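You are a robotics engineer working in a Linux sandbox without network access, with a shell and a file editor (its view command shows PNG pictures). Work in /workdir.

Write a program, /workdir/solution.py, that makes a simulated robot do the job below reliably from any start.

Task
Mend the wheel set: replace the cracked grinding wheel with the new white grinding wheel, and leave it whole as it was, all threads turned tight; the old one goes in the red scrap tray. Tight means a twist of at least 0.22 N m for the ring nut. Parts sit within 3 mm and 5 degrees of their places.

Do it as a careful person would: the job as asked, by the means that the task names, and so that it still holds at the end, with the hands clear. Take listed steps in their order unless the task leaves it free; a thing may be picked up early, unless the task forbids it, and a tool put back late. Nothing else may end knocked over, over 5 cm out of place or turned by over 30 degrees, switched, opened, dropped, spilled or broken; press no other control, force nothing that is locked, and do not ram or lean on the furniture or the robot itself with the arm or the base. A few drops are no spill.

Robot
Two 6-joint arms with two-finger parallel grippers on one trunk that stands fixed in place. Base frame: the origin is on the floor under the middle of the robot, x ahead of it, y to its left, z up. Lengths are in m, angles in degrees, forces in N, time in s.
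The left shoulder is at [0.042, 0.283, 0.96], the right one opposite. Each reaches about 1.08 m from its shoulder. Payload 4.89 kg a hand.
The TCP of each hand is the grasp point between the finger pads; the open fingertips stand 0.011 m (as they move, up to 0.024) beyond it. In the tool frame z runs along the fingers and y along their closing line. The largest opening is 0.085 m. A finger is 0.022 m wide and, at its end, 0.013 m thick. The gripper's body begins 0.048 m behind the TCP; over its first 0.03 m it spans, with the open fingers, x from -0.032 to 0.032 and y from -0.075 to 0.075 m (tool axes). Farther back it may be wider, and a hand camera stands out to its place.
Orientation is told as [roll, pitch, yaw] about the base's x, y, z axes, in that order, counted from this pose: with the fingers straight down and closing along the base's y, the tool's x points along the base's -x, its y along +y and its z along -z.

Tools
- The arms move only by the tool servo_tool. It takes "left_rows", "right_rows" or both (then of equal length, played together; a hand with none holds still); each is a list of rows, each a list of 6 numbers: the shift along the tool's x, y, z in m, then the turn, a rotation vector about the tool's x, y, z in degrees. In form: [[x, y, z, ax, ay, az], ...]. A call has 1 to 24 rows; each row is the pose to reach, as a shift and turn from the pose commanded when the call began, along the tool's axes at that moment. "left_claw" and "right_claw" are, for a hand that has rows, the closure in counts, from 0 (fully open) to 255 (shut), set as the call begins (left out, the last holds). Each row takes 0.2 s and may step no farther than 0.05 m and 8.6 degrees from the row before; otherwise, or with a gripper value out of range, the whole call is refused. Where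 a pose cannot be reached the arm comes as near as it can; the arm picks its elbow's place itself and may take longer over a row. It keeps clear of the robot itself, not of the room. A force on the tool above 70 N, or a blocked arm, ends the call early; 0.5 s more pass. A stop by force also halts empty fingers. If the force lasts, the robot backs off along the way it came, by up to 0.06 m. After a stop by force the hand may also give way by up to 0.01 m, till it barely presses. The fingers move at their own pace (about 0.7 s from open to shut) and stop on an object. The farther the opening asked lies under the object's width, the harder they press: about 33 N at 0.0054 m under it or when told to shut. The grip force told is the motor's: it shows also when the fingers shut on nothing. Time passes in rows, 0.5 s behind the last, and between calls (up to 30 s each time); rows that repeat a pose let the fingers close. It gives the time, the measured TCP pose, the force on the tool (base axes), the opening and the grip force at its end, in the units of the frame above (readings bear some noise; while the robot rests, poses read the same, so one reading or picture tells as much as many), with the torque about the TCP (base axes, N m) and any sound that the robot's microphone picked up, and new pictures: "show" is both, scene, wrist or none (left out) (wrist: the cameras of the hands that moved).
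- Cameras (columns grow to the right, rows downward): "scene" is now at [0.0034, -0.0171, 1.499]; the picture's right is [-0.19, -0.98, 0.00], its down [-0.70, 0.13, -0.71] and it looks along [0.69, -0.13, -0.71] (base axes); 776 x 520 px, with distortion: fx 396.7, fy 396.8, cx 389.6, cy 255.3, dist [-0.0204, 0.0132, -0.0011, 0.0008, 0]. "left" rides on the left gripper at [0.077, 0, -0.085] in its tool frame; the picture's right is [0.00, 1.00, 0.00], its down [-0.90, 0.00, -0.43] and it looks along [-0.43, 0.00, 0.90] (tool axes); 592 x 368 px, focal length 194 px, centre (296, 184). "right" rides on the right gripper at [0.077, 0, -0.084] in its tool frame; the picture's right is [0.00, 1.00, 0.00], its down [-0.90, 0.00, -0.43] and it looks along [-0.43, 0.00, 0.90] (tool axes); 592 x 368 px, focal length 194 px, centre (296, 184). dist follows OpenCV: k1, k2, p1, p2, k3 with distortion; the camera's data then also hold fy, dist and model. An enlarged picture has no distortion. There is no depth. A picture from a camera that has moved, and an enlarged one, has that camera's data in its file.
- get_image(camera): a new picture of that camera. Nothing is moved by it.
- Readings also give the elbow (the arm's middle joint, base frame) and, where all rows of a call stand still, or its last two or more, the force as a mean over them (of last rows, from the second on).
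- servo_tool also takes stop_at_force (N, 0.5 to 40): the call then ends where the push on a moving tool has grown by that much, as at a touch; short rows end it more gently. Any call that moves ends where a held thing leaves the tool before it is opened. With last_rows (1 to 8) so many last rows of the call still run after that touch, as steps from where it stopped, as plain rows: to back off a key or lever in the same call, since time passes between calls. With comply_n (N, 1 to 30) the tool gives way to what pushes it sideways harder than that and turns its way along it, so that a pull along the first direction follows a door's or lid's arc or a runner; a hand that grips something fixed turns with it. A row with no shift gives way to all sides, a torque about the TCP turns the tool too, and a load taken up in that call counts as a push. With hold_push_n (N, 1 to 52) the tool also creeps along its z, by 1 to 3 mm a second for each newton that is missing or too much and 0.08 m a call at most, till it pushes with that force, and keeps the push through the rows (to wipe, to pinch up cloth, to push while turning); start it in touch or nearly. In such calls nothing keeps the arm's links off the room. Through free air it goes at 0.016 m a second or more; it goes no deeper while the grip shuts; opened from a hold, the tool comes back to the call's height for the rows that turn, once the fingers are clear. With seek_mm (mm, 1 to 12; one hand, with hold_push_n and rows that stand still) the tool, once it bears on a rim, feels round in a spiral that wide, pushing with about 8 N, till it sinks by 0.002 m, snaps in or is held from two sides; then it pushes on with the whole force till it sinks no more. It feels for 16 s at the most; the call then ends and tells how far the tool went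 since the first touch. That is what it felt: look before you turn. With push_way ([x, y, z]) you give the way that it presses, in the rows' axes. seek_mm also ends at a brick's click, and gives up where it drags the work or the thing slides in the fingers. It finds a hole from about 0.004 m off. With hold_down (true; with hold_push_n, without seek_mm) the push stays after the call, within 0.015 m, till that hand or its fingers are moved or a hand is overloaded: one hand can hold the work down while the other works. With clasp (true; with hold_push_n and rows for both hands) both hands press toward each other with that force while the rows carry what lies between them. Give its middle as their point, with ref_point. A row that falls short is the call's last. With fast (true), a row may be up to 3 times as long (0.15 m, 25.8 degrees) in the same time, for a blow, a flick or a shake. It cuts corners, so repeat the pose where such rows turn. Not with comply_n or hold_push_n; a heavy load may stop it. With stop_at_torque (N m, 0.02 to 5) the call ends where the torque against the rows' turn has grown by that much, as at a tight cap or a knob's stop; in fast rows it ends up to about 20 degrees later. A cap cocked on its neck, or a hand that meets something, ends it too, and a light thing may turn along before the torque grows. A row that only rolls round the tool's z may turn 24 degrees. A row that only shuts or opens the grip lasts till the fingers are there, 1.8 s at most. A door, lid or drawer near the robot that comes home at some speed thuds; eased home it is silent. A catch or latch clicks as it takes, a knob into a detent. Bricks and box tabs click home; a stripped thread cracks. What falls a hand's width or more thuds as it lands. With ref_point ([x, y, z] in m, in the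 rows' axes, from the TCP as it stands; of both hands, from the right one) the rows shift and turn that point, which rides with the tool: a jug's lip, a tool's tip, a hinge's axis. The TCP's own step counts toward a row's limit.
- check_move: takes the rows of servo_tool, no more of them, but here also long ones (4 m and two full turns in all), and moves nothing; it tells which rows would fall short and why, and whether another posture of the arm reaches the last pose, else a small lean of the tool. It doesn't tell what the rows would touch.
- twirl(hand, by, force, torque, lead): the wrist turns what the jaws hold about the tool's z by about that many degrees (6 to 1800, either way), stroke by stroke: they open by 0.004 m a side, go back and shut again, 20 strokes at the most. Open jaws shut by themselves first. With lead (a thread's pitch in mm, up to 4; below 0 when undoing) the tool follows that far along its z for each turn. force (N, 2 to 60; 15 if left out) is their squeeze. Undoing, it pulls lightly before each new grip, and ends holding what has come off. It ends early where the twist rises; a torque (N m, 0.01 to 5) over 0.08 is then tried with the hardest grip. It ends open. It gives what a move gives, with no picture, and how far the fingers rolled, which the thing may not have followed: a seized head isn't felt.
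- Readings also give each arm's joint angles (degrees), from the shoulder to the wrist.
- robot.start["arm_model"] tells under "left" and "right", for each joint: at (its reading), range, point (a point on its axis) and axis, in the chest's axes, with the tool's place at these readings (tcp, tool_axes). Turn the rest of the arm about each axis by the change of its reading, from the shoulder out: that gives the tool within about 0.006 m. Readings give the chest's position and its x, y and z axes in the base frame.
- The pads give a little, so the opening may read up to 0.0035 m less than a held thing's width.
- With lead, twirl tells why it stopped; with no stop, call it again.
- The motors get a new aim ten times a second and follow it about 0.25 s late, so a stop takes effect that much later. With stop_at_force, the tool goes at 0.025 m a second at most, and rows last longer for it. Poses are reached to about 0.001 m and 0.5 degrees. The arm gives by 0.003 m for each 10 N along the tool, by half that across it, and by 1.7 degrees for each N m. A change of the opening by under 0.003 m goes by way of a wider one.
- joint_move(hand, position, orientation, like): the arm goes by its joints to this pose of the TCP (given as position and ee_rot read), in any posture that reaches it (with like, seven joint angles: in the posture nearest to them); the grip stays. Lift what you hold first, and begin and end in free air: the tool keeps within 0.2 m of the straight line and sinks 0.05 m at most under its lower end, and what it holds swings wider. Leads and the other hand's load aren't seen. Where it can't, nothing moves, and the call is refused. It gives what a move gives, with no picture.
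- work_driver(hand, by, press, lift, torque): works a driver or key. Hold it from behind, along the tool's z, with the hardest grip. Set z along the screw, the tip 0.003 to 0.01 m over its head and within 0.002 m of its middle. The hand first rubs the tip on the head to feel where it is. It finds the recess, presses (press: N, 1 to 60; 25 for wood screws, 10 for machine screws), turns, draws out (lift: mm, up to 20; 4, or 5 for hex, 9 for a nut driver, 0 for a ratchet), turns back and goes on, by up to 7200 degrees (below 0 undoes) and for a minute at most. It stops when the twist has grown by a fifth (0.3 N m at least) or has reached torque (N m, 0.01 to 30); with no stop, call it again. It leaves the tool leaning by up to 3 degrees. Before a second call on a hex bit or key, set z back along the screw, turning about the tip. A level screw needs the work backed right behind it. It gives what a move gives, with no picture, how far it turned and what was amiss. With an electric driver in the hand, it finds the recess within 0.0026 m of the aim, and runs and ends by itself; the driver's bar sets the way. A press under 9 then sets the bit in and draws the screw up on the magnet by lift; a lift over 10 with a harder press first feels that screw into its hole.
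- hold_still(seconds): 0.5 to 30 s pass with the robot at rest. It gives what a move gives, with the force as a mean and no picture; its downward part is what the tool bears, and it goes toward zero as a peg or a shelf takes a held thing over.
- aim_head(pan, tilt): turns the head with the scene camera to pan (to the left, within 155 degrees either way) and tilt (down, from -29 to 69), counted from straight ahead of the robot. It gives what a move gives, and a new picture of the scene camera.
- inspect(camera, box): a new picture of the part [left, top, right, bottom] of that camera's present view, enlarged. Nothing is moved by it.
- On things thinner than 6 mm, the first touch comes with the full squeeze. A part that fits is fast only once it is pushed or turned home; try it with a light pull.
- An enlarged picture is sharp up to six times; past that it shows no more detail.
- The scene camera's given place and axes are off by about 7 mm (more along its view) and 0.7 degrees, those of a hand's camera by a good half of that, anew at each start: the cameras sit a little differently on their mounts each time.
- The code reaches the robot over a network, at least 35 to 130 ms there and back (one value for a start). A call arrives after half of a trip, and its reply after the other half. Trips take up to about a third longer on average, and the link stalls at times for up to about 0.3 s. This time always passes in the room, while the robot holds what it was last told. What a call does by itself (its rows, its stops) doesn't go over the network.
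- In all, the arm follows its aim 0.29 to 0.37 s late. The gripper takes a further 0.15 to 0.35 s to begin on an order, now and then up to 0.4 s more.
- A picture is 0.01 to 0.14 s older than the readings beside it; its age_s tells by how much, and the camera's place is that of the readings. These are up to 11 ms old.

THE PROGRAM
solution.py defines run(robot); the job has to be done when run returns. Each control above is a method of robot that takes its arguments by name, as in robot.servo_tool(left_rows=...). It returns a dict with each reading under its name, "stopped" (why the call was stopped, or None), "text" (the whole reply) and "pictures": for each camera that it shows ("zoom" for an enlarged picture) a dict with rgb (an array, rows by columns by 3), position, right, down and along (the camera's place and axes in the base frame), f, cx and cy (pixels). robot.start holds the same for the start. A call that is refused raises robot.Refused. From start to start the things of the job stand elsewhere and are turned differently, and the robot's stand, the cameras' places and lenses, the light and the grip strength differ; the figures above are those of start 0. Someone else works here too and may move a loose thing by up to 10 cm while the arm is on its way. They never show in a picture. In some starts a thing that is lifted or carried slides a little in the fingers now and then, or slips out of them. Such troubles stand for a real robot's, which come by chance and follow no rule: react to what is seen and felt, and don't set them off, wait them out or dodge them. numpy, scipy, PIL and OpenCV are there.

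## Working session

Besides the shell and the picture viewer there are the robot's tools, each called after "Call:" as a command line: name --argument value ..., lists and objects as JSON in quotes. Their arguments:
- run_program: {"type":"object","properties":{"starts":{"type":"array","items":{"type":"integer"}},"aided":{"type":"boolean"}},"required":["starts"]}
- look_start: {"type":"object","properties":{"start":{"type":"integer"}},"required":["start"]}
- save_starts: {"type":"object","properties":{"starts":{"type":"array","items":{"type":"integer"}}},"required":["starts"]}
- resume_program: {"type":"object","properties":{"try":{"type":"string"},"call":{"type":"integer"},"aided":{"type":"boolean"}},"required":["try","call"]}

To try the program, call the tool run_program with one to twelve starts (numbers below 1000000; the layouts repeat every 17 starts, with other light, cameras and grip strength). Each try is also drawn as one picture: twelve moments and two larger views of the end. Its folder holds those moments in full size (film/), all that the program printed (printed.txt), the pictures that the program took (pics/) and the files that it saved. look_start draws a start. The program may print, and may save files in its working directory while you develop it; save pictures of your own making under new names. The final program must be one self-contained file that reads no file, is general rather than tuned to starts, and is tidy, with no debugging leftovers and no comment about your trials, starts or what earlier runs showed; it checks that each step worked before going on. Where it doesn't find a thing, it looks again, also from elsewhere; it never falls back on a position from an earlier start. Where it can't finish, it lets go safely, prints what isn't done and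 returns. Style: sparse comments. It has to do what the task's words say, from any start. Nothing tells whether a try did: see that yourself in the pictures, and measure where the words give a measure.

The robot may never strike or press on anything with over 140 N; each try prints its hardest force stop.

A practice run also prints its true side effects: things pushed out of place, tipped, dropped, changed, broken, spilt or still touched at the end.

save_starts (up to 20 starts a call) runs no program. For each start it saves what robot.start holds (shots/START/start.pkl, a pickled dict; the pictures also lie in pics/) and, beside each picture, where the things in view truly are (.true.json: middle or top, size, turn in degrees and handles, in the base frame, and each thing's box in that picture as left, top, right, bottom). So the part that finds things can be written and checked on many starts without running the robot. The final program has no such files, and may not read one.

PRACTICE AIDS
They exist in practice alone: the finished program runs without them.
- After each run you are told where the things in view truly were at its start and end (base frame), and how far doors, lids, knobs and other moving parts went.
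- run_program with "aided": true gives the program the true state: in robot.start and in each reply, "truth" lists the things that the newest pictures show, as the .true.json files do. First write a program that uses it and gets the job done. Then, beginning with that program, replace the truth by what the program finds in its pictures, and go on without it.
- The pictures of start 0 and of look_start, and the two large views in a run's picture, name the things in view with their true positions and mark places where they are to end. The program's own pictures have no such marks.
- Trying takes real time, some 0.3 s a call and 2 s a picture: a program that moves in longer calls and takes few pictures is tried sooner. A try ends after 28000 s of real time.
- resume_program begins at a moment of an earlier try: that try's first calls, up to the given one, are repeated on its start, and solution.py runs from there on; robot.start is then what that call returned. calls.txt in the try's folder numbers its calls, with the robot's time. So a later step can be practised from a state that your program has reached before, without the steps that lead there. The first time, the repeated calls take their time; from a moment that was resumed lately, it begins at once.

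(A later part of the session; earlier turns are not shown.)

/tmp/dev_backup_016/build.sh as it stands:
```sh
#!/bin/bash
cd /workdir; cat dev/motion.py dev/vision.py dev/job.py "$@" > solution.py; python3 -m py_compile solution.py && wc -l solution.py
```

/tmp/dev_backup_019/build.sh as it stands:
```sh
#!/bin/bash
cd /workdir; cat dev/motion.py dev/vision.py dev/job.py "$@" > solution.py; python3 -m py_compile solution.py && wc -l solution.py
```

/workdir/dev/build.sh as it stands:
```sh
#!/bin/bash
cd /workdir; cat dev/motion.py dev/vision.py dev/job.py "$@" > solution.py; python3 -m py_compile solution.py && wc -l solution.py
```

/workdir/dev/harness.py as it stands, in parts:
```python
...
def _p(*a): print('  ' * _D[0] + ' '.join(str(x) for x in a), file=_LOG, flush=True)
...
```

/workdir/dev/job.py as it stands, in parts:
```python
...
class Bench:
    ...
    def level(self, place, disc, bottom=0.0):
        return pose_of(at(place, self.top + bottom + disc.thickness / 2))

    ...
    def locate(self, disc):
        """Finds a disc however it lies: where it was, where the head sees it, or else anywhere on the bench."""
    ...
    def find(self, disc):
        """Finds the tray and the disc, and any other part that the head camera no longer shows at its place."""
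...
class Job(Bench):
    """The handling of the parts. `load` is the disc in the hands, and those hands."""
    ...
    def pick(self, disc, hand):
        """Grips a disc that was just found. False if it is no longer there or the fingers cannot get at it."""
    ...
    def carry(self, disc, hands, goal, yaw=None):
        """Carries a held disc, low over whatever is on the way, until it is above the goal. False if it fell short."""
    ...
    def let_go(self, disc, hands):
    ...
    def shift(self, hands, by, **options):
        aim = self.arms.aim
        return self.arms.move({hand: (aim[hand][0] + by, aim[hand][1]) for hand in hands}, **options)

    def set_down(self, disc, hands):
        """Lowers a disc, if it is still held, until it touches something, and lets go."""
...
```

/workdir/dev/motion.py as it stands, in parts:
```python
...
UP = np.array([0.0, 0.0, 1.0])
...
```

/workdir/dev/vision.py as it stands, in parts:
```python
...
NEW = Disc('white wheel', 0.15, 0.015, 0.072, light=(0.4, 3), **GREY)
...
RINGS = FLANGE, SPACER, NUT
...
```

```bash
cd /workdir; cat dev/motion.py; cat dev/hide.py dev/harness.py dev/hook.py
```

```text
"""Mends the wheel set: changes the cracked grinding wheel for the white one and tightens the ring nut.

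Views of the cracked wheel give the hub's place and correct the cameras. Nut, spacer and flange are laid aside, the
wheels are changed, and the rings go back on. Each part is looked for before it is picked and checked after it is
set, so one that slips or is moved is found and fetched again.
"""
from contextlib import suppress
from functools import partial

import cv2
import numpy as np
from scipy.optimize import least_squares
from scipy.spatial.transform import Rotation

UP = np.array([0.0, 0.0, 1.0])
TOOL_DOWN = np.diag([-1.0, 1.0, -1.0])
ROUND = np.array([[np.cos(angle), np.sin(angle), 0.0] for angle in np.radians(np.arange(0, 360, 15))])
RANDOM = np.random.default_rng(0)

HANDS = ('left', 'right')
SIDE = {'left': 1, 'right': -1}
REACH, OPEN = 0.92, 0.085
TRIES = 12
SURE, LIKELY, DOUBTFUL, FAINT = 0.5, 0.35, 0.28, 0.2
SIDEWAYS = 0.002, 0.002, 0, 0, 0, 0
BENCH_COLOUR = np.array([0.79, 1.0, 1.29])
GREY = dict(red=(-0.1, 0.1), blue=(-0.12, 0.1))

# Heights over the bench: on the hub, on the white wheel's stand, in the tray, and of a TCP that clears them all.
SHOULDER_TOP, SHAFT_TOP, STACK_TOP, POST_TOP, PEG_TOP, TRAY_FLOOR, CLEAR = 0.052, 0.1, 0.106, 0.04, 0.048, 0.004, 0.151
# The bench is free from FRONT before the hub to BACK behind it, where the instruction card stands.
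FRONT, BACK, ASIDE = 0.215, 0.13, 0.55
SWEEP = (0, 0), (-0.12, 0), (0.04, 0.14), (0.04, -0.14), (-0.12, 0.22), (-0.12, -0.22), (0, 0.4), (0, -0.4)
BORE, BORE_GRIP = 0.0155, 0.064
ROOMY, CRAMPED = 0.003, -0.005
CLASP_OPENING, CLASP_LEAN, CLASP_FORCE = 0.06, 15, 28
STROKE = 240
LEAD = 0.002 * STROKE / 360
TIGHT, ENOUGH = 0.27, 0.34


def turn(vector):
    return Rotation.from_rotvec(vector, degrees=True).as_matrix()


def turn_of(matrix):
    return Rotation.from_matrix(matrix).as_rotvec(degrees=True)


def down(yaw=0.0):
    return turn(UP * yaw) @ TOOL_DOWN


def lean_of(axis):
    """The shortest turn that takes the upright to this axis."""
    side = np.cross(UP, axis)
    return side / max(np.linalg.norm(side), 1e-9) * np.degrees(np.arctan2(np.linalg.norm(side), axis[2]))


def yaw_of(axes):
    level = turn(-lean_of(-axes[:, 2])) @ axes
    return float(np.degrees(np.arctan2(-level[0, 1], level[1, 1])))


def between(start, end, shares):
    """Tool poses on the way from one to another. The yaw never passes through 180, where the wrist ends."""
    first, last = (np.r_[position, lean_of(-axes[:, 2]), yaw_of(axes)] for position, axes in (start, end))
    return [(mix[:3], turn(mix[3:6]) @ down(mix[6])) for mix in (first + (last - first) * s for s in shares)]


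def rows_for(start, end, step):
    swing = np.linalg.norm(lean_of(-end[1][:, 2]) - lean_of(-start[1][:, 2])) + abs(yaw_of(end[1]) - yaw_of(start[1]))
    return max(1, int(np.ceil(max(np.linalg.norm(end[0] - start[0]) / step, swing / 7) - 1e-6)))


def at(xy, z):
    return np.array([xy[0], xy[1], z], float)


def tip_reach(opening):
    """How far the fingertips stand beyond the TCP."""
    return np.sqrt(0.05705 ** 2 - (opening / 2 - 0.005) ** 2) - 0.032


def counts(opening):
    return int(np.clip(round(255 * (1 - opening / OPEN)), 0, 255))


class Arms:
    """Moves in base-frame poses (position, axes) and keeps track of what was commanded."""

    def __init__(self, robot):
        self.robot = robot
        self.last = robot.start
        self.aim = {hand: self.pose(hand) for hand in HANDS}

    def call(self, name, **args):
        reply = getattr(self.robot, name)(**args)
        if 'left_position' in reply:
            self.last = reply
        return reply

    def pose(self, hand):
        axes = Rotation.from_euler('xyz', self.last[hand + '_ee_rot'], degrees=True).as_matrix()
        return np.array(self.last[hand + '_position'], float), axes @ TOOL_DOWN

    def force(self, hand):
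        return np.array(self.last.get(hand + '_mean force', self.last[hand + '_contact_force']), float)

    def opening(self, hand):
        return self.last[hand + '_grip_width']

    def play(self, paths, claws=None, **options):
        """Runs lists of poses, one for each hand. Returns why it stopped early, or None."""
        for first in range(0, len(next(iter(paths.values()))), 24):
            parts = {hand: path[first:first + 24] for hand, path in paths.items()}
            args = {hand + '_claw': claw for hand, claw in (claws or {}).items()}
            for hand, part in parts.items():
                origin, axes = self.aim[hand]
                args[hand + '_rows'] = [np.r_[axes.T @ (p - origin), turn_of(axes.T @ a)].tolist() for p, a in part]
            reply = self.call('servo_tool', **args, **options)
            stopped = reply['stopped'] or ('out of reach' if 'out of reach' in reply['text'] else None)
            for hand, part in parts.items():
                self.aim[hand] = self._aim_after_stop(hand, part, stopped) if stopped else part[-1]
            if stopped:
                return stopped
        return None

    def _aim_after_stop(self, hand, path, stopped):
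        position, axes = self.pose(hand)
        origin = self.aim[hand][0]
        way = path[-1][0] - origin
        if "row's line" in stopped and np.linalg.norm(way) > 1e-4:
            position = origin + way * ((position - origin) @ way) / (way @ way)
            if np.linalg.norm(turn_of(self.aim[hand][1].T @ path[-1][1])) < 0.5:
                axes = path[-1][1]
        return position, axes

    def move(self, goals, claws=None, step=0.04, rest=0, **options):
        """Straight moves of one or both hands, then `rest` rows of standing still."""
        rows = max(rows_for(self.aim[hand], goal, step) for hand, goal in goals.items())
        shares = [k / rows for k in range(1, rows + 1)] + [1.0] * rest
        paths = {hand: between(self.aim[hand], goal, shares) for hand, goal in goals.items()}
        return self.play(paths, claws, **options)

    def go(self, hand, position, **options):
        return self.move({hand: (position, self.aim[hand][1])}, **options)

    def settle(self, goals, claws=None, within=0.0008, **options):
        """Goes to poses in free air and takes out what the servo leaves over."""
        stopped = self.move(goals, claws, rest=2, **options)
        for _ in range(3):
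            off = {hand: goal for hand, goal in goals.items() if np.linalg.norm(self.pose(hand)[0] - goal[0]) > within}
            if stopped or not off:
                break
            for hand, (position, axes) in off.items():
                now, now_axes = self.pose(hand)
                astray = np.linalg.norm(turn_of(axes.T @ now_axes)) > 1
                self.aim[hand] = (now, now_axes) if astray else (position + 0.7 * (now - position), axes)
            stopped = self.move(off, rest=2)
        return stopped

    def roll(self, hand, by, sink=0.0, step_turn=20.0, rest=0, **options):
        """Turns about the tool's z (clockwise seen from above when it points down)."""
        rows = max(1, int(np.ceil(abs(by) / step_turn)))
        shares = [k / rows for k in range(1, rows + 1)] + [1.0] * rest
        position, axes = self.aim[hand]
        stopped = self.call('servo_tool', **{hand + '_rows': [[0, 0, sink * s, 0, 0, by * s] for s in shares]},
                            **options)['stopped']
        self.aim[hand] = self.pose(hand) if stopped else (position + axes[:, 2] * sink, axes @ turn(UP * by))
        return stopped

    def claw(self, hand, claw):
        return self.play({hand: [self.aim[hand]]}, {hand: claw})


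# ---- practice only: misplaces rings behind the program's back ----
_H = dict(done=False)
def _mode(job):
    if 'mode' not in _H:
        rng = np.random.default_rng([7, int(1e4 * abs(job.arms.robot.start['left_position'][0])), int(1e4 * abs(job.arms.robot.start['right_position'][1]))])
        _H.update(mode=['under', 'under', 'blind', 'shift'][rng.integers(4)], ring=RINGS[rng.integers(3)], way=rng.uniform(0, 2 * np.pi)); print('PRACTICE', _H['mode'], _H['ring'].name)
    return _H['mode']
def _misplace(job, goal, yaw):
    ring = _H['ring']; _H['done'] = True; belief = job.find(ring).copy(); _p('   INJECT misplace', ring.name, goal)
    for _ in range(4):
        if job.pick(ring, job.hand) and job.carry(ring, [job.hand], goal, yaw):
            job.shift([job.hand], UP * (goal[2] - job.poses[ring][2] - 0.002), step=0.002, rest=1, stop_at_force=4); job.let_go(ring, [job.hand]); break
        if job.load: job.set_down(*job.load)
        job.find(ring)
    job.poses[ring] = belief
_lower, _scrap, _spot = Job.lower_wheel, Job.scrap_wheel, Bench.spot
def _lower2(self):
    if _mode(self) == 'under' and not _H['done']:
        ring = _H['ring']; side = SIDE[self.hand]
        _misplace(self, self.level(self.hub + [0, side * (0.024 + ring.radius)], ring, 0.012), 90 * side); self.locate(NEW)
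    return _lower(self)
def _scrap2(self):
    if _mode(self) == 'shift' and not _H['done']:
        _misplace(self, self.level(self.hub + [-0.15, 0.07 * SIDE[self.hand]], _H['ring']), 0)
    return _scrap(self)
def _spot2(self, thing, views):
    if _mode(self) == 'blind' and thing is _H['ring'] and apart(self.poses[OLD], self.hub) < 0.01: return self.level(self.hub, thing), 0.0
    return _spot(self, thing, views)
Job.lower_wheel, Job.scrap_wheel, Bench.spot = _lower2, _scrap2, _spot2


# ---- practice harness (not part of the final program) ----
import pickle, sys, traceback
np.set_printoptions(precision=4, suppress=True, linewidth=220)
_N = {'cracked grinding wheel': OLD, 'white grinding wheel': NEW, 'wheel flange': FLANGE, 'spacer ring': SPACER, 'ring nut': NUT, 'red scrap tray': TRAY}
_LOG = open('trace.txt', 'w'); _T = {}; _SHOTS = []; _D = [0]; _J = []; _C = [0]; _STACK = []; _KEYS = set()
def _p(*a): print('  ' * _D[0] + ' '.join(str(x) for x in a), file=_LOG, flush=True)
def _f(x):
    if isinstance(x, (Disc, Tray)): return x.name
    if isinstance(x, np.ndarray) and x.size <= 6: return str(x.round(4).tolist()) if x.size != 6 else '%s t%.1f' % (x[:3].round(4).tolist(), tilt_of(x))
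    if isinstance(x, (float, np.floating)): return '%.4f' % x
    if isinstance(x, (tuple, list)): return '(' + ', '.join(_f(y) for y in x) + ')'
    if isinstance(x, (str, int, bool, np.bool_, type(None))): return str(x)
    return '.'
def _upd(o):
    for t in o.get('truth', []):
        if 'centre' not in t: continue
        old = _T.get(t['name'])
        if old is not None and (np.linalg.norm(np.array(old['centre']) - t['centre']) > 0.0018 or abs(old['tilt'] - t['tilt']) > 1): _p('   TRUTH', t['name'], t['centre'], t['yaw'], t['tilt'])
        _T[t['name']] = t
def _err(th, pose):
    for n, x in _N.items():
        if x is th and n in _T and pose is not None: return 'err %s tilt %d' % (((pose[:3] - _T[n]['centre']) * 1000).round(1).tolist(), _T[n]['tilt'])
    return ''
_call = Arms.call
def _call2(self, name, **args):
    o = _call(self, name, **args); _C[0] += 1; _upd(o)
    for cam, p in (o.get('pictures') or {}).items():
        p = dict(p); p['jpg'] = cv2.imencode('.png', p.pop('rgb')[..., ::-1])[1]; cam = args.get('camera', cam)
        _SHOTS.append(dict(tag='/'.join(_STACK), cam=cam, pic=p, truth={k: dict(v) for k, v in _T.items()}, seen=[t['name'] for t in o.get('truth', [])], pose={h: self.pose(h) for h in HANDS}, opening={h: self.opening(h) for h in HANDS}, mount=_J[0].mounts[cam].copy(), top=_J[0].top, hub=_J[0].hub, stand=_J[0].stand, poses={k.name: v for k, v in _J[0].poses.items()}))
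        _p('   pic', len(_SHOTS) - 1, cam)
    for k in o:
        if k not in _KEYS and not k.startswith('stopped') and 'reach' not in k: _KEYS.add(k); _C[0] > 1 and _p('   NEWKEY', k, str(o[k])[:80] if k not in ('truth', 'pictures') else '')
    if 'out of reach' in o.get('text', ''): _p('   REACH', [l for l in o['text'].split('\n') if 'out of reach' in l])
    snd = [l for l in o.get('text', '').split('\n') if 'sound' in l or 'hear' in l]
    if o.get('stopped') or snd or _VERBOSE & set(s.split()[0] for s in _STACK[-1:]) and 'left_position' in o:
        hs = [h for h in HANDS if h + '_rows' in args] or [_J[0].hand]
        _p('   c%d t%.0f' % (_C[0], o.get('time_s', 0)), *['%s %s y%.0f F%s Tz%.2f g%.0f w%.4f' % (h[0], self.pose(h)[0].tolist(), yaw_of(self.pose(h)[1]), self.force(h).round(0).tolist(), o[h + '_wrist_torque'][2], o[h + '_grasp_force'], self.opening(h)) for h in hs], (o.get('stopped') or '')[8:75], *snd)
    return o
Arms.call = _call2
_VERBOSE = {'balance', 'carry', 'put_down', 'clasp', 'align', 'thread_on', 'lower_wheel', 'tighten', 'screw_on', 'pick', 'draw_out', 'nut_is_free'}
def _wrap(cls, name):
    fn = getattr(cls, name)
    def w(self, *a, **k):
        head = name + ' ' + ' '.join(_f(x) for x in a)
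        _p(head); _D[0] += 1; _STACK.append(name + ' ' + ' '.join(x.name for x in a if isinstance(x, Disc)))
        try: r = fn(self, *a, **k)
        finally: _D[0] -= 1; _STACK.pop()
        extra = _err(a[0], self.poses.get(a[0])) + ' ' + _f(self.poses.get(a[0])) if name in ('locate', 'align') else _err(a[0], r[0]) + _err(a[0], r[1]) if name == 'in_hand' else ''
        if r is not None and name != 'find': _p('  =>', name, _f(r), extra)
        if name == 'survey': _p('  hub', self.hub, 'top', self.top, 'hand', self.hand, _err(OLD, self.poses[OLD]), {c: (m * [1e3, 1e3, 1e3, 1, 1, 1]).round(1).tolist() for c, m in self.mounts.items()})
        return r
    setattr(cls, name, w)
for _n in 'survey find locate feel free_spot sight_wheel calibrate still_there'.split(): _wrap(Bench, _n)
for _n in 'pick draw_out is_parked plan_grip carry put_down in_hand unscrew balance nut_is_free take_off park fit lift_off clasp align scrap_wheel press_down is_home lower_wheel bring_ring mount_nut mount_wheel thread_on mount_ring screw_on tighten'.split(): _wrap(Job, _n)
def _wrapf(name):
    fn = globals()[name]
    def w(th, *a, **k):
        r = fn(th, *a, **k); pose = r[0] if isinstance(r, tuple) else r if name != 'support' else None
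        _p('   ' + name, th.name, _f(r), _err(th, pose)); return r
    globals()[name] = w
for _n in ('search', 'nudge', 'fit_edges', 'support'): _wrapf(_n)
def run(robot):
    _upd(robot.start); j = Job(robot); _J.append(j)
    try: j.mend(); _HOOK(j) if '_HOOK' in globals() else None
    except Exception: traceback.print_exc(); _p(traceback.format_exc())
    finally: pickle.dump(_SHOTS, open('shots.pkl', 'wb')); print('calls', _C[0], 'pics', len(_SHOTS), 'time', j.arms.last['time_s'])


# ---- practice only: measures the twist that the nut holds ----
def _HOOK(job):
    arms, hand = job.arms, job.hand
    if NUT not in job.poses or not job.on_shaft(NUT, job.poses[NUT]): return
    if not job.grip_on_hub(NUT, job.top + SEATS[NUT], -60): return
    out = []
    for _ in range(16):
        arms.roll(hand, -3.0, rest=2); out.append(round(arms.last[hand + '_wrist_torque'][2], 2))
    print('undo torque', out)
    job.let_go(NUT, [hand]); job.rest(*HANDS)
```

```bash
cd /workdir; sed -n 1,110p dev/vision.py; ls | head -60; ls tries 2>/dev/null | tail -20; cat dev/tr.sh dev/inj.sh
```

```text
class View:
    """A picture with its colours balanced on the blue bench, first roughly and then closely.
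    `mount` corrects the camera's given place, and `clear` marks the pixels that the gripper leaves free."""

    def __init__(self, picture, mount, clear=True):
        self.mount, self.clear = mount, clear
        self.position = np.array(picture['position'], float)
        self.axes = Rotation.from_matrix(np.c_[picture['right'], picture['down'], picture['along']]).as_matrix()
        self.focal = np.array([picture['f'], picture.get('fy', picture['f'])], float)
        self.middle = np.array([picture['cx'], picture['cy']], float)
        rgb = np.ascontiguousarray(picture['rgb'])
        if 'dist' in picture:
            lens = np.r_[np.c_[np.diag(self.focal), self.middle], [[0, 0, 1]]]
            rgb = cv2.undistort(rgb, lens, np.array(picture['dist'], float))
        rgb = (cv2.GaussianBlur(rgb.astype(np.float32), (0, 0), 0.7) + 4) / 110
        lit = rgb[..., 1] > 0.36
        for blueness, hue in ((1.24, 0.77), (1.35, 0.92)):
            r, g, b = cv2.split(rgb)
            bench = lit & (b > blueness * r) & (b * r > hue * g * g)
            if bench.sum() > 500:
                rgb *= (BENCH_COLOUR / np.median(rgb[bench], axis=0)).astype(np.float32)
        r, g, b = cv2.split(rgb)
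        self.light, self.red, self.blue = np.log((r + g + b) / 3), np.log(r / g), np.log(b / g)
        self.yellow = -self.blue - 2 * self.red
        self.colour = cv2.merge([(r + g + b) / 3, r - g, b - g])
        self._edges, self._likes = None, {}

    def place(self):
        return self.position + self.axes @ self.mount[:3], self.axes @ turn(self.mount[3:])

    def project(self, points):
        position, axes = self.place()
        local = (points - position) @ axes
        return local[..., :2] / np.maximum(local[..., 2:], 1e-3) * self.focal + self.middle

    def rays(self, pixels):
        return np.c_[(pixels - self.middle) / self.focal, np.ones(len(pixels))] @ self.place()[1].T

    def looks_like(self, thing):
        if thing not in self._likes:
            like = np.ones_like(self.light) * self.clear
            for name, (low, high) in thing.look.items():
                channel, soft = getattr(self, name), 0.2 if name == 'light' else 0.08
                like *= np.clip(1 + np.minimum(channel - low, high - channel) / soft, 0, 1)
            self._likes[thing] = like
        return self._likes[thing]

    def edges(self):
        """Edge points to a fraction of a pixel, with their normals and weights."""
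        if self._edges is None:
            dx, dy = (cv2.Sobel(self.colour, cv2.CV_32F, *way, scale=0.125) for way in ((1, 0), (0, 1)))
            xx, yy, xy = (dx * dx).sum(2), (dy * dy).sum(2), (dx * dy).sum(2)
            size = np.sqrt((xx + yy + np.hypot(xx - yy, 2 * xy)) / 2)
            angle = np.arctan2(2 * xy, xx - yy) / 2
            normals = cv2.merge([np.cos(angle), np.sin(angle)])
            grid = np.dstack(np.meshgrid(np.arange(size.shape[1]), np.arange(size.shape[0]))).astype(np.float32)
            before, after = (sample(size, grid + way * normals) for way in (-1, 1))
            peak = (size > before) & (size >= after) & (size > 0.03)
            peak[:2] = peak[-2:] = peak[:, :2] = peak[:, -2:] = False
            shift = (after - before)[peak] / (2 * size - before - after)[peak] / 2
            self._edges = grid[peak] + normals[peak] * shift[:, None], normals[peak], np.minimum(size[peak] / 0.1, 1)
        return self._edges


def sample(image, pixels):
    return cv2.remap(image, np.clip(pixels, -9, 9999).astype(np.float32), None, cv2.INTER_LINEAR)


def clear_of_gripper(views):
    """The pixels outside the patches that are dark in all pictures of a hand's camera."""
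    dark = (np.max([view.light for view in views], axis=0) < -0.4).astype(np.uint8)
    return cv2.dilate(cv2.erode(dark, np.ones((7, 7))), np.ones((11, 11))) == 0


def axis_of(pose):
    """A pose is the middle of a thing and its turn as a rotation vector in degrees."""
    return turn(pose[3:])[:, 2]


def tilt_of(pose):
    return float(np.degrees(np.arccos(min(1.0, abs(axis_of(pose)[2])))))


def pose_of(middle, axis=UP):
    return np.r_[middle, lean_of(axis if axis[2] >= 0 else -axis)]


class Disc:
    """A wheel or ring: its measures, with the bore or label as `inner`, and the ranges of colour that it shows."""

    def __init__(self, name, width, thickness, inner, **look):
        self.name, self.radius, self.thickness, self.inner, self.look = name, width / 2, thickness, inner / 2, look
        self.is_wheel = width > 0.1

    def sag(self, poses):
        """How far the lowest point lies under the middle."""
        tilts = np.radians(np.linalg.norm(poses[..., 3:5], axis=-1))
        return self.radius * np.abs(np.sin(tilts)) + self.thickness / 2 * np.abs(np.cos(tilts))

    def outline(self, eyes, ups):
        """Edges seen from the directions `eyes`, in the disc's own axes: points, ways out, weights and whether paired.
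        A ring shows its own colour only where it mirrors the room and not the bench."""
        def shows(normals):
            facing = (normals * eyes).sum(2, keepdims=True)
            mirrored = ((2 * facing * normals - eyes) * ups).sum(2)
            return facing[..., 0] ** 2 * (1.0 if self.is_wheel else np.clip(1 + 4 * mirrored, 0, 1))

        face, half = np.where(eyes[..., 2:] < 0, -UP, UP), self.thickness / 2
__pycache__
dev
pics
runs
shots
solution.py
start0
#!/bin/bash
# tr.sh run from-regex n [verbose]
f=/workdir/runs/$1/trace.txt
if [ -z "$4" ]; then X="pic [0-9]|fit_edges|plan_grip|free_spot| c[0-9]+ t[0-9]+ .*w0\.[0-9]+ *$"; else X="plan_grip|free_spot"; fi
awk -v r="$2" '$0~r{p=1} p' $f | grep -v -E "$X" | sed 's/the force on the tool changed by as much.*/FORCE/; s/the held thing left.*/LEFT/; s/\.0,/,/g; s/\.0\]/]/g; s/^ *//' | cut -c1-190 | head -${3:-100}
#!/bin/bash
for r in /workdir/runs/$1_*; do echo "== ${r##*/}"; grep -E "INJECT|=> (carry|pick|clasp|align|is_home|still_there|screw_on|tighten|unscrew|balance) False|REACH|press_down|=> locate " $r/trace.txt | sed 's/^ *//' | python3 -c "
import sys,re
inj=False
for l in sys.stdin:
    l=l.strip()
    if l.startswith('=> locate'):
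        m=re.search(r't([\d.]+) err \[(.*?)\] tilt (\d+)',l); e=max(abs(float(x)) for x in m[2].split(','))
        if inj or e>3 or float(m[1])>3: print('     ',l[:l.rindex('[')])
        inj=False
    elif 'carry False' in l:
        if not inj: print('   slip')
        inj=True
    else: print('  ',l[:100]); inj=True
"; done | cut -c1-110
```

```bash
cd /workdir; sed -n 110,292p dev/vision.py; ls runs | tail -12; cat shots/0/pics/000_scene.true.json 2>/dev/null | head -c 2500 || ls shots
```

```text
        face, half = np.where(eyes[..., 2:] < 0, -UP, UP), self.thickness / 2
        edges = [(ROUND * self.radius + face * half, ROUND, shows(face), False),
                 (ROUND * self.inner + face * half, -ROUND, shows(face), False)]
        if not self.is_wheel:
            angles = np.arctan2(eyes[..., 1], eyes[..., 0]) + np.tile(np.linspace(-1.2, 1.2, 12), 2)
            rim, sides = np.dstack([np.cos(angles), np.sin(angles), 0 * angles]), np.repeat([UP, -UP], 12, axis=0)
            edges.append((rim * self.radius + sides * half, sides, 4 * shows(rim), True))
        return edges

    def circles(self):
        """Radius, height and wall (1 outer, -1 inner) that has to face the camera. Rings have chamfers."""
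        half = self.thickness / 2
        if self.is_wheel:
            return [(self.radius, half, 0), (self.radius, -half, 1), (self.inner, half, 0)]
        return [(self.radius - 0.0003, half + 0.0003, 0), (self.radius - 0.0003, 0.0012 - half, 1),
                (self.inner, half - 0.0005, 0), (self.inner, 0.002 - half, -1)]


class Tray:
    name, look, half = 'scrap tray', dict(red=(0.6, 4), blue=(-1, 1)), np.array([0.11, 0.115])
    radius, thickness = 0.16, 0.03

    def sag(self, poses):
        return self.thickness / 2

    def wall(self, gap=0.0):
        along = np.linspace(-0.85, 0.85, 9)
        square = [(a, side) for a in along for side in (-1, 1)] + [(side, a) for a in along for side in (-1, 1)]
        return np.c_[np.array(square) * (self.half + gap), np.full(len(square), self.thickness / 2)]

    def outline(self, eyes, ups):
        return [(self.wall()[None], self.wall(1.0) - self.wall(), np.ones((len(eyes), 1)), False)]


OLD = Disc('cracked wheel', 0.15, 0.015, 0.072, light=(-0.5, 0.3), red=(-0.06, 0.15), blue=(-0.35, 0.05))
NEW = Disc('white wheel', 0.15, 0.015, 0.072, light=(0.4, 3), **GREY)
FLANGE = Disc('flange', 0.054, 0.013, 0.0324, light=(-2.5, -0.2), **GREY)
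SPACER = Disc('spacer ring', 0.044, 0.011, 0.0324, red=(0.0, 0.35), yellow=(0.2, 3))
NUT = Disc('ring nut', 0.05, 0.015, 0.03, light=(-0.2, 3), **GREY)
RINGS = FLANGE, SPACER, NUT
TRAY = Tray()
# Heights of the parts' undersides over the bench when they sit on the hub.
SEATS = {OLD: 0.052, NEW: 0.052, FLANGE: 0.067, SPACER: 0.08, NUT: 0.091}


def match(thing, views, poses, sharpness=1.0):
    """For each pose, the share of the outline that has the thing's colour inside and another one outside."""
    turns, gap, scores = turn(poses[:, 3:]), (0.002 + 0.02 * thing.radius) * sharpness, []
    for view in views:
        eyes, total, weights = (view.place()[0] - poses[:, None, :3]) @ turns, 0, 0.01
        for points, ways, weight, paired in thing.outline(eyes / np.linalg.norm(eyes, axis=2)[..., None], turns[:, 2:]):
            on, off = (view.project((points + ways * step) @ turns.transpose(0, 2, 1) + poses[:, None, :3])
                       for step in (-gap, gap))
            contrast = np.linalg.norm(sample(view.colour, on) - sample(view.colour, off), axis=2)
            fits = sample(view.looks_like(thing), on) * contrast / (contrast + 0.12)
            if paired:
                fits = np.minimum(fits, np.roll(fits, len(ROUND) // 2, axis=1))
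            total, weights = total + (fits * weight).mean(1), weights + weight.mean(1)
        scores.append(total / weights)
    return np.mean(scores, axis=0)


def climb(thing, views, poses, spread, allow):
    """Hill-climbs from the best of the given poses. `allow` clips poses to those that can be. Gives pose and score."""
    poses = poses[np.argsort(-match(thing, views, poses))[:200]]
    for scale in np.geomspace(1, 0.08, 24):
        steps = RANDOM.normal(size=(len(poses), 12, 7)) * scale
        steps[:, 0] = 0
        trials = poses[:, None] + steps[..., :6] * spread
        trials[..., :3] += (poses[:, None, :3] - views[0].position) * steps[..., 6:] * 0.04 / len(views) ** 2
        trials = allow(trials.reshape(-1, 6))
        scores = match(thing, views, trials, max(0.6, scale)).reshape(len(poses), -1)
        order = np.argsort(-scores.max(1))[:max(10, int(len(poses) * 0.88))]
        poses = trials.reshape(len(poses), -1, 6)[order, scores.argmax(1)[order]]
    return poses[0], float(scores.max())


def search(thing, views, low, high, lean=0.0, at_rest=None):
    """Looks for a thing that leans by up to `lean` degrees and has its lowest point in a box."""
    spin = 45.0 * (thing is TRAY)

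    def allow(poses):
        poses = np.clip(poses, np.r_[low[:2], 0, -lean, -lean, -spin], np.r_[high[:2], 2, lean, lean, spin])
        poses = at_rest(poses) if at_rest else poses
        poses[:, 2] = np.clip(poses[:, 2] - thing.sag(poses), low[2], high[2]) + thing.sag(poses)
        return poses

    guesses = []
    for view in views:
        like = view.looks_like(thing)
        rows, columns = np.nonzero((like > 0.6) & (cv2.blur(like, (21, 21)) < 0.85))
        count = min(len(rows) * 50, 150000)
        if not count:
            continue
        picks, ways = RANDOM.integers(len(rows), size=count), RANDOM.uniform(0, 2 * np.pi, count)
        leans = lean * np.clip(RANDOM.uniform(-0.8, 1.2, count), 0, 1) ** 1.5
        spins = RANDOM.uniform(-spin, spin, count)
        poses = np.c_[np.zeros((count, 3)), np.cos(ways) * leans, np.sin(ways) * leans, spins]
        poses[:, 2] = low[2] + (high[2] - low[2]) * RANDOM.random(count) ** (4 if at_rest else 1) + thing.sag(poses)
        face = np.vstack([points[0] - ways * 0.003 for points, ways, _, _ in thing.outline(UP[None, None], UP)[:2]])
        offsets = Rotation.from_rotvec(poses[:, 3:], degrees=True).apply(face[RANDOM.integers(len(face), size=count)])
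        origin, rays = view.place()[0], view.rays(np.c_[columns[picks], rows[picks]])
        depths = (poses[:, 2] + offsets[:, 2] - origin[2]) / np.minimum(rays[:, 2], -1e-3)
        poses[:, :3] = origin + rays * depths[:, None] - offsets
        poses = poses[np.all((poses[:, :2] >= low[:2]) & (poses[:, :2] <= high[:2]), axis=1)][:50000]
        guesses += list(poses[np.abs(allow(poses) - poses).max(1, initial=0) < 0.002][:24000 // len(views)])
    if not guesses:
        return pose_of((low + high) / 2), 0.0
    spread = np.r_[[0.002 + 0.05 * thing.radius] * 2, 0.001, min(lean, 8), min(lean, 8), spin / 10]
    return climb(thing, views, np.array(guesses), spread, allow)


def nudge(thing, views, pose, spread):
    """Climbs from a pose, only in the ways that `spread` leaves free."""
    spread = np.array(spread, float)
    allow = partial(np.clip, a_min=pose - 6 * spread, a_max=pose + 6 * spread)
    return climb(thing, views, np.tile(pose, (40, 1)), spread, allow)


def off_circle(view, pose, circle, pixels):
    """For pixels: how far they lie off the circle (m), the way out from its middle, and whether that side shows."""
    radius, height, wall = circle
    origin, axis, rays = view.place()[0], axis_of(pose), view.rays(pixels)
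    if (origin - pose[:3]) @ axis < 0:
        axis = -axis
    middle = pose[:3] + axis * height
    out = origin + rays * ((middle - origin) @ axis / (rays @ axis))[:, None] - middle
    distance = np.linalg.norm(out, axis=1)
    return distance - radius, out / distance[:, None], wall * (out * rays).sum(1) <= 0


def pair_edges(view, disc, pose, reach):
    """Gives the picture's edge points to the nearest circles of a disc: (circle, pixels, px per m, weights, ways)."""
    pixels, normals, weights = view.edges()
    near = np.abs(off_circle(view, pose, (0, 0, 0), pixels)[0]) < disc.radius + 0.04
    pixels, normals, weights = pixels[near], normals[near], weights[near]
    found = []
    for circle in disc.circles():
        off, ways, shows = off_circle(view, pose, circle, pixels)
        slope = np.stack([off_circle(view, pose, circle, pixels + step)[0] - off for step in np.eye(2) * 0.1], 1) * 10
        scale = 1 / np.linalg.norm(slope, axis=1)
        along = np.abs((slope * normals).sum(1)) * scale > 0.9
        found.append((np.where(shows & along, np.abs(off) * scale, np.inf), scale, ways))
    nearest = np.argmin([gaps for gaps, _, _ in found], axis=0)
    pairs = []
    for index, (circle, (gaps, scale, ways)) in enumerate(zip(disc.circles(), found)):
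        mine = (nearest == index) & (gaps < reach)
        pairs.append((circle, pixels[mine], scale[mine], weights[mine], ways[mine]))
    return pairs


def fit_edges(disc, views, unpack, slack, reaches=(4, 3, 2, 1.5)):
    """Fits a disc's circles to edges. `unpack` makes a pose of values that are expected within about `slack`."""
    slack = np.array(slack, float)
    values = np.zeros(len(slack))
    for reach in reaches:
        pairs = [(view, pair) for view in views for pair in pair_edges(view, disc, unpack(values * slack), reach)]

        def errors(trial):
            pose = unpack(trial * slack)
            gaps = [(off_circle(view, pose, circle, pixels)[0] * scale, weights)
                    for view, (circle, pixels, scale, weights, _) in pairs]
            softened = [gap * weights / (1 + (3 * gap / reach) ** 2) ** 0.25 for gap, weights in gaps]
            return np.concatenate([trial] + softened)

        values = least_squares(errors, values, max_nfev=10).x
    return unpack(values * slack)


def support(disc, views, pose):
    """The share of the disc's upper circles along which the pictures show an edge."""
    shares = []
    for view in views:
        across = turn(pose[3:])[:, :2]
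        sectors = {(circle[0], int(np.degrees(np.arctan2(*(way @ across))) // 10))
                   for circle, _, _, _, ways in pair_edges(view, disc, pose, 1.2) for way in ways}
        shares.append(len(sectors) / 72)
    return float(np.mean(shares))


def refine(disc, views, pose, lean=10.0):
    pose = fit_edges(disc, views, lambda values: pose + np.r_[values, 0], [0.01, 0.01, 0.01, lean, lean])
    return pose_of(pose[:3], axis_of(pose))
038_start138
038_start139
038_start140
038_start141
038_start142
038_start143
038_start144
038_start145
038_start146
038_start147
039_start136
039_start144
{"time_s": 0.0, "things": [{"name": "wheel hub", "centre": [0.818, -0.07, 0.791], "size": [0.054, 0.054, 0.058], "yaw": -90.0, "tilt": 0, "foot_top_z": [0.762, 0.82], "box": [350, 219, 360, 224]}, {"name": "white grinding wheel", "centre": [0.818, -0.31, 0.767], "size": [0.15, 0.15, 0.015], "yaw": -90.0, "tilt": 0, "foot_top_z": [0.76, 0.775], "box": [413, 208, 466, 245]}, {"name": "wheel flange", "centre": [0.818, -0.07, 0.793], "size": [0.054, 0.054, 0.013], "yaw": -90.0, "tilt": 0, "foot_top_z": [0.787, 0.8], "box": [345, 225, 365, 239]}, {"name": "spacer ring", "centre": [0.818, -0.07, 0.805], "size": [0.044, 0.044, 0.011], "yaw": -90.0, "tilt": 0, "foot_top_z": [0.8, 0.811], "box": [347, 228, 364, 234]}, {"name": "ring nut", "centre": [0.818, -0.07, 0.819], "size": [0.05, 0.05, 0.015], "yaw": -90.0, "tilt": 0, "foot_top_z": [0.811, 0.826], "box": [345, 215, 365, 231]}, {"name": "cracked grinding wheel", "centre": [0.818, -0.07, 0.779], "size": [0.15, 0.15, 0.015], "yaw": -90.0, "tilt": 0, "foot_top_z": [0.772, 0.787], "box": [329, 215, 383, 254]}, {"name": "wheel scrap", "top": [0.818, 0.19, 0.724], "size": [0.224, 0.214], "yaw": -90.0}, {"name": "red scrap tray", "centre":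 [0.818, 0.19, 0.735], "size": [0.23, 0.22, 0.03], "yaw": -90.0, "tilt": 0, "foot_top_z": [0.72, 0.75], "box": [216, 224, 308, 296]}]}
```

```bash
cd /workdir; ls runs/038_start144; cat runs/038_start144/printed.txt; sed -n 1,3p runs/038_start144/calls.txt | cut -c1-400; wc -l runs/038_start144/calls.txt; grep -n "stop_at_torque" runs/038_start144/calls.txt | cut -c1-260 | head -50
```

```text
calls.txt
film
film.png
pics
printed.txt
solution.py
The white wheel is on, the ring nut is tight and the cracked wheel is in the tray.
1 2.0 s servo_tool
2 2.0 s get_image
3 7.5 s servo_tool
736 runs/038_start144/calls.txt
```

```bash
cd /workdir; dev/tr.sh 039_start144 'screw_on' 110 v
```

```text
screw_on 0.8177
c465 t1054 r [0.8673, -0.0696, 0.8415] y120 F[-0, 1, 0] Tz-0.03 g0 w0.0653 
c466 t1055 r [0.8686, -0.0696, 0.8404] y120 F[0, 0, 0] Tz-0.04 g0 w0.0653 
c467 t1056 r [0.8674, -0.0685, 0.8415] y120 F[-0, 0, 0] Tz0.03 g0 w0.0653 
c468 t1058 r [0.8672, -0.0695, 0.8417] y120 F[-0, 0, 0] Tz0.02 g0 w0.0653 
c469 t1059 r [0.8683, -0.0694, 0.8406] y120 F[-0, -0, 0] Tz-0.01 g0 w0.0653 
c470 t1061 r [0.8681, -0.0696, 0.8408] y120 F[-1, -1, 0] Tz-0.01 g34 w0.0500 
c471 t1062 r [0.8683, -0.0695, 0.8408] y120 F[-3, -3, 3] Tz0.01 g33 w0.0500 
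c472 t1067 r [0.8682, -0.0696, 0.8395] y-120 F[-0, -1, 3] Tz0.07 g33 w0.0500 
nut_is_free 
c473 t1069 r [0.8682, -0.0695, 0.8395] y-120 F[0, -3, -0] Tz0.02 g34 w0.0500 
c474 t1070 r [0.8682, -0.0695, 0.8395] y-120 F[-2, -4, 2] Tz0.00 g34 w0.0500 
=> nut_is_free False 
c475 t1072 r [0.8682, -0.0696, 0.8395] y-120 F[0, -0, 0] Tz0.01 g0 w0.0651 
c476 t1075 r [0.8682, -0.0694, 0.8376] y120 F[1, -0, 0] Tz0.02 g0 w0.0651 
c477 t1076 r [0.8681, -0.0693, 0.8394] y120 F[0, 0, 0] Tz0.01 g0 w0.0651 
c478 t1078 r [0.8678, -0.0695, 0.8395] y120 F[-0, -0, 0] Tz-0.01 g34 w0.0500 
TRUTH ring nut [0.868, -0.07, 0.823] 34.0 0
c479 t1083 r [0.8682, -0.0698, 0.8384] y-120 F[-4, -3, 1] Tz0.06 g34 w0.0500 
c480 t1085 r [0.8681, -0.0699, 0.8383] y-120 F[-0, -0, -0] Tz0.02 g0 w0.0653 
c481 t1088 r [0.8688, -0.0691, 0.8385] y120 F[0, 0, 0] Tz-0.01 g0 w0.0653 
c482 t1090 r [0.8691, -0.0691, 0.8382] y120 F[0, -0, -0] Tz0.00 g0 w0.0653 
c483 t1091 r [0.8681, -0.0691, 0.8384] y120 F[-0, -0, -0] Tz0.00 g0 w0.0653 
c484 t1093 r [0.868, -0.0692, 0.8385] y120 F[-0, -0, 0] Tz0.00 g34 w0.0502 
c485 t1098 r [0.8675, -0.0706, 0.8372] y-120 F[-0, -0, 2] Tz0.04 g33 w0.0502 
c486 t1099 r [0.8677, -0.0702, 0.8361] y-120 F[0, 0, 1] Tz0.01 g0 w0.0652 
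c487 t1102 r [0.8677, -0.0687, 0.8363] y120 F[-0, 0, -0] Tz-0.01 g0 w0.0652 
c488 t1104 r [0.8677, -0.0687, 0.8363] y120 F[-0, -0, -0] Tz0.00 g0 w0.0652 
c489 t1105 r [0.8679, -0.0688, 0.8373] y120 F[-0, -0, 0] Tz0.03 g0 w0.0652 
c490 t1107 r [0.8678, -0.069, 0.8374] y120 F[-2, -0, 0] Tz-0.01 g34 w0.0501 
c491 t1112 r [0.8678, -0.0705, 0.8362] y-120 F[-4, -3, 3] Tz0.05 g33 w0.0501 
c492 t1114 r [0.8676, -0.0706, 0.8361] y-120 F[-0, -0, 0] Tz-0.01 g0 w0.0652 
c493 t1117 r [0.8672, -0.0695, 0.8353] y120 F[1, 0, -1] Tz-0.03 g0 w0.0652 
c494 t1118 r [0.8672, -0.0695, 0.8353] y120 F[0, -0, 0] Tz0.00 g0 w0.0652 
c495 t1120 r [0.8681, -0.0688, 0.8352] y120 F[0, 0, -0] Tz-0.04 g0 w0.0652 
c496 t1122 r [0.8677, -0.0692, 0.8353] y120 F[-0, -0, 0] Tz-0.02 g34 w0.0500 
TRUTH ring nut [0.868, -0.07, 0.819] 33.0 0
c497 t1127 r [0.8676, -0.0706, 0.8342] y-120 F[-3, -3, 0] Tz0.03 g33 w0.0500 
c498 t1128 r [0.8685, -0.0695, 0.8352] y-120 F[-1, -1, -0] Tz0.00 g0 w0.0652 
c499 t1132 r [0.8689, -0.0691, 0.8343] y120 F[1, -0, 0] Tz0.02 g0 w0.0652 
c500 t1133 r [0.869, -0.069, 0.8344] y120 F[0, -0, 0] Tz0.00 g0 w0.0652 
c501 t1134 r [0.8681, -0.0696, 0.8342] y120 F[0, 0, 0] Tz-0.02 g0 w0.0652 
c502 t1136 r [0.8679, -0.0697, 0.8342] y120 F[-0, -0, 0] Tz0.02 g34 w0.0500 
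c503 t1138 r [0.868, -0.0699, 0.8339] y71 F[-1, 2, 0] Tz-0.31 g33 w0.0500 in row 6 (right hand): the torque grew by the amount asked; the com
c504 t1140 r [0.868, -0.0699, 0.8339] y73 F[-0, -0, -0] Tz-0.01 g0 w0.0650 
tighten 
c505 t1140 r [0.868, -0.0697, 0.8351] y62 F[-1, -2, -0] Tz-0.01 g0 w0.0650 
c506 t1142 r [0.8678, -0.0698, 0.8341] y62 F[-0, -0, -0] Tz0.01 g0 w0.0650 
c507 t1144 r [0.8678, -0.0698, 0.8342] y62 F[0, 0, 0] Tz0.03 g34 w0.0483 
c508 t1145 r [0.8678, -0.0698, 0.8342] y62 F[-0, 0, 0] Tz-0.01 g33 w0.0483 
c509 t1146 r [0.8679, -0.0698, 0.8343] y62 F[0, 0, 0] Tz0.02 g34 w0.0483 
c510 t1147 r [0.8679, -0.0698, 0.8343] y62 F[-0, -0, 0] Tz-0.01 g33 w0.0483 
c511 t1148 r [0.8678, -0.0698, 0.8343] y62 F[0, -0, 0] Tz-0.06 g33 w0.0483 
c512 t1149 r [0.8676, -0.0694, 0.8343] y59 F[-1, -2, 0] Tz0.05 g33 w0.0483 
c513 t1151 r [0.8679, -0.0697, 0.8343] y56 F[-3, -2, 3] Tz0.20 g34 w0.0483 
c514 t1152 r [0.8678, -0.0698, 0.8342] y53 F[-1, -4, 2] Tz0.34 g34 w0.0483 
c515 t1153 r [0.8678, -0.0697, 0.8342] y53 F[-1, -4, 2] Tz0.33 g33 w0.0483 
c516 t1154 r [0.8678, -0.0697, 0.8342] y53 F[-1, -4, 2] Tz0.34 g34 w0.0483 
c517 t1155 r [0.8678, -0.0697, 0.8342] y53 F[-2, -4, 2] Tz0.28 g33 w0.0483 
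c518 t1156 r [0.8678, -0.0697, 0.8342] y53 F[-1, -3, 2] Tz0.31 g33 w0.0483 
c519 t1158 r [0.8678, -0.0697, 0.8342] y51 F[-1, -3, 2] Tz0.41 g33 w0.0483 
c520 t1159 r [0.8678, -0.0697, 0.8342] y51 F[-1, -4, 2] Tz0.37 g34 w0.0483 
c521 t1160 r [0.8678, -0.0697, 0.8342] y50 F[-1, -3, 2] Tz0.28 g33 w0.0483 
c522 t1161 r [0.8678, -0.0697, 0.8342] y50 F[-2, -3, 2] Tz0.36 g33 w0.0483 
c523 t1162 r [0.8678, -0.0697, 0.8342] y50 F[-1, -3, 2] Tz0.30 g34 w0.0483 
c524 t1163 r [0.8679, -0.0697, 0.8342] y48 F[-2, -3, 0] Tz0.38 g33 w0.0483 
c525 t1164 r [0.8679, -0.0697, 0.8342] y48 F[-1, -3, -0] Tz0.40 g34 w0.0483 
c526 t1165 r [0.8679, -0.0697, 0.8342] y48 F[-1, -3, -0] Tz0.39 g34 w0.0483 
c527 t1166 r [0.8679, -0.0697, 0.8342] y48 F[-1, -3, 0] Tz0.39 g34 w0.0483 
c528 t1167 r [0.8679, -0.0697, 0.8342] y48 F[-1, -3, -0] Tz0.38 g33 w0.0483 
c529 t1169 r [0.8681, -0.0689, 0.8341] y47 F[-0, -1, -0] Tz-0.01 g0 w0.0647 
c530 t1170 r [0.8675, -0.0698, 0.8942] y47 F[0, -0, 0] Tz0.00 g0 w0.0647 
feel 0.8257
c536 t1180 r [0.8664, -0.0682, 0.8492] y0 F[-0, -0, 1] Tz-0.02 g1 w0.0381 in row 7 (right hand): FORCE
=> feel 0.8259 
=> tighten True 
=> screw_on True 
scrap_wheel 
find cracked wheel
pic 107 scene
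pic 108 scene
search scrap tray ([0.8659, 0.188, 0.7346] t0, 0.8381) err [-2.1, -2, -0.4] tilt 0
locate cracked wheel
pic 109 left
pic 110 left
search cracked wheel ([0.8669, 0.1881, 0.73] t0.5, 0.6777) err [-0.1, 0.1, -1] tilt 0
fit_edges cracked wheel [0.867, 0.188, 0.7312] t0.1 err [-0, 0, 0.2] tilt 0
=> locate [0.867, 0.188, 0.7312] t0.1 err [-0, 0, 0.2] tilt 0 [0.867, 0.188, 0.7312] t0.1
```

```bash
cd /workdir; awk '{t=$2; printf "%s:%s%.1f ", $1, ($4=="servo_tool"?"":substr($4,1,4)"/"), t-p; p=t} NR%14==0{print ""}' runs/038_start144/calls.txt | sed -n 28,60p; ls runs/038_start144/pics | tail -60 | tr '\n' ' '
```

```text
379:5.6 380:1.5 381:get_/0.1 382:5.5 383:1.6 384:1.7 385:2.6 386:1.2 387:3.7 388:1.8 389:2.7 390:1.1 391:3.9 392:get_/0.1 
393:insp/0.1 394:4.7 395:1.3 396:get_/0.1 397:3.8 398:1.3 399:get_/0.0 400:7.1 401:3.8 402:2.4 403:1.4 404:get_/0.0 405:2.6 406:2.2 
407:1.4 408:4.3 409:get_/0.1 410:1.9 411:1.4 412:1.3 413:1.3 414:1.7 415:1.0 416:4.7 417:1.3 418:2.4 419:2.2 420:0.9 
421:6.8 422:1.6 423:1.1 424:2.2 425:3.1 426:1.3 427:1.3 428:2.1 429:5.1 430:1.4 431:3.1 432:1.3 433:1.4 434:2.0 
435:5.1 436:1.5 437:3.3 438:1.3 439:1.3 440:2.0 441:5.1 442:2.0 443:3.1 444:1.3 445:1.4 446:2.2 447:5.1 448:1.7 
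449:3.3 450:1.3 451:1.3 452:2.2 453:5.1 454:1.8 455:3.1 456:1.4 457:1.3 458:1.3 459:2.3 460:5.2 461:1.7 462:3.3 
463:1.3 464:2.0 465:5.1 466:1.8 467:3.1 468:1.3 469:1.3 470:2.0 471:5.6 472:2.1 473:3.2 474:1.3 475:1.3 476:1.4 
477:2.2 478:5.2 479:1.3 480:3.1 481:1.4 482:1.3 483:2.2 484:5.9 485:2.2 486:0.9 487:1.3 488:1.0 489:4.5 490:get_/0.0 
491:insp/0.2 492:5.3 493:get_/0.0 494:3.8 495:get_/0.0 496:8.6 497:get_/0.0 498:9.7 499:1.3 500:1.3 501:2.5 502:1.0 503:4.7 504:2.6 
505:1.3 506:2.2 507:0.9 508:7.5 509:1.6 510:1.1 511:2.1 512:3.2 513:1.3 514:1.3 515:1.3 516:1.4 517:2.1 518:5.1 
519:1.4 520:3.1 521:1.3 522:2.2 523:5.1 524:1.8 525:3.1 526:1.3 527:1.4 528:2.2 529:5.1 530:2.2 531:3.1 532:1.3 
533:1.4 534:1.3 535:2.2 536:5.1 537:1.5 538:3.1 539:1.4 540:2.2 541:5.1 542:1.7 543:3.2 544:1.3 545:1.3 546:1.4 
547:2.2 548:5.1 549:1.7 550:3.3 551:1.3 552:1.3 553:1.3 554:1.4 555:2.0 556:5.1 557:1.9 558:3.1 559:1.4 560:1.3 
561:2.0 562:5.1 563:1.8 564:3.1 565:1.3 566:1.3 567:1.4 568:2.2 569:5.1 570:1.5 571:3.1 572:1.4 573:2.2 574:5.1 
575:1.3 576:1.0 577:1.3 578:0.9 579:4.5 580:get_/0.1 581:insp/0.1 582:5.1 583:1.3 584:get_/0.1 585:3.8 586:get_/0.2 587:7.2 588:1.3 
589:1.4 590:2.5 591:1.0 592:4.7 593:2.6 594:1.3 595:2.0 596:3.6 597:1.3 598:3.1 599:1.3 600:2.0 601:3.6 602:1.3 
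603:3.1 604:1.3 605:2.0 606:3.5 607:1.4 608:3.1 609:1.3 610:1.4 611:2.2 612:3.5 613:1.3 614:3.2 615:1.3 616:1.3 
617:2.2 618:3.5 619:1.6 620:1.1 621:1.6 622:5.1 623:1.9 624:1.5 625:1.3 626:1.6 627:3.1 628:get_/0.0 629:insp/0.2 630:4.8 
631:1.3 632:get_/0.1 633:3.8 634:1.3 635:get_/0.0 636:8.2 637:get_/0.0 638:insp/0.2 639:4.8 640:1.3 641:get_/0.0 642:3.8 643:1.3 644:get_/0.1 
645:6.5 646:3.8 647:1.3 648:2.5 649:1.3 650:get_/0.0 651:2.7 652:2.2 653:1.3 654:4.3 655:get_/0.1 656:1.8 657:1.3 658:1.7 
659:1.4 660:1.9 661:1.4 662:1.3 663:2.2 664:0.9 665:5.1 666:1.5 667:1.2 668:1.7 669:3.1 670:1.4 671:2.2 672:5.1 
673:1.3 674:3.2 675:1.3 676:1.3 677:1.3 678:2.2 679:5.2 680:1.3 681:3.2 682:1.3 683:1.3 684:2.3 685:5.1 686:1.3 
687:3.1 688:1.3 689:1.4 690:1.3 691:2.2 692:5.1 693:1.8 694:3.1 695:1.3 696:1.3 697:2.0 698:1.7 699:1.6 700:0.9 
701:1.3 702:2.0 703:hold/1.0 704:hold/1.1 705:hold/1.0 706:hold/1.1 707:1.3 708:1.3 709:1.4 710:hold/1.0 711:hold/1.0 712:hold/1.1 713:hold/1.0 714:1.3 
715:hold/1.1 716:hold/1.0 717:hold/1.1 718:hold/1.0 719:1.3 720:1.4 721:1.0 722:2.5 723:1.5 724:2.0 725:1.0 726:3.9 727:get_/0.0 728:insp/0.1 
729:5.0 730:1.4 731:1.3 732:get_/0.0 733:3.8 734:1.4 735:get_/0.0 736:6.9 426_right.json 426_right.png 438_scene.json 438_scene.png 439_zoom.json 439_zoom.png 442_right.json 442_right.png 445_right.json 445_right.png 450_right.json 450_right.png 455_right.json 455_right.png 540_scene.json 540_scene.png 541_zoom.json 541_zoom.png 543_right.json 543_right.png 545_right.json 545_right.png 547_right.json 547_right.png 633_scene.json 633_scene.png 634_zoom.json 634_zoom.png 637_right.json 637_right.png 639_right.json 639_right.png 682_scene.json 682_scene.png 683_zoom.json 683_zoom.png 686_right.json 686_right.png 689_right.json 689_right.png 691_scene.json 691_scene.png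 692_zoom.json 692_zoom.png 695_right.json 695_right.png 698_right.json 698_right.png 704_right.json 704_right.png 709_right.json 709_right.png 783_scene.json 783_scene.png 784_zoom.json 784_zoom.png 788_left.json 788_left.png 791_left.json 791_left.png 
```

```bash
cd /workdir; cat > dev/hide2.py <<'EOF'


# ---- practice only: lays a ring where the white wheel will partly cover it ----
_H = dict(done=False)
def _misplace(job, ring, goal, yaw):
    _H['done'] = True; belief = job.find(ring).copy(); _p('   INJECT misplace', ring.name, goal)
    for _ in range(4):
        if job.pick(ring, job.hand) and job.carry(ring, [job.hand], goal, yaw):
            job.shift([job.hand], UP * (goal[2] - job.poses[ring][2] - 0.002), step=0.002, rest=1, stop_at_force=4); job.let_go(ring, [job.hand]); break
        if job.load: job.set_down(*job.load)
        job.find(ring)
    job.poses[ring] = belief
_lower = Job.lower_wheel
def _lower2(self):
    if not _H['done']:
        rng = np.random.default_rng([11, int(1e4 * abs(self.arms.robot.start['left_position'][0])), int(1e4 * abs(self.arms.robot.start['right_position'][1]))])
        ring = RINGS[rng.integers(3)]; way = [180, 135, 225, 90, 270, 160, 200][rng.integers(7)]; far = rng.uniform(0.06, 0.095)
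        print('PRACTICE', ring.name, way, round(far, 3))
        place = self.hub + far * np.array([np.cos(np.radians(way)), np.sin(np.radians(way))])
        _misplace(self, ring, self.level(place, ring), (way + 90) % 180 - 90); self.locate(NEW)
    return _lower(self)
Job.lower_wheel = _lower2
EOF
dev/build.sh dev/harness.py dev/hide2.py dev/hook.py
```

```text
1477 solution.py
```

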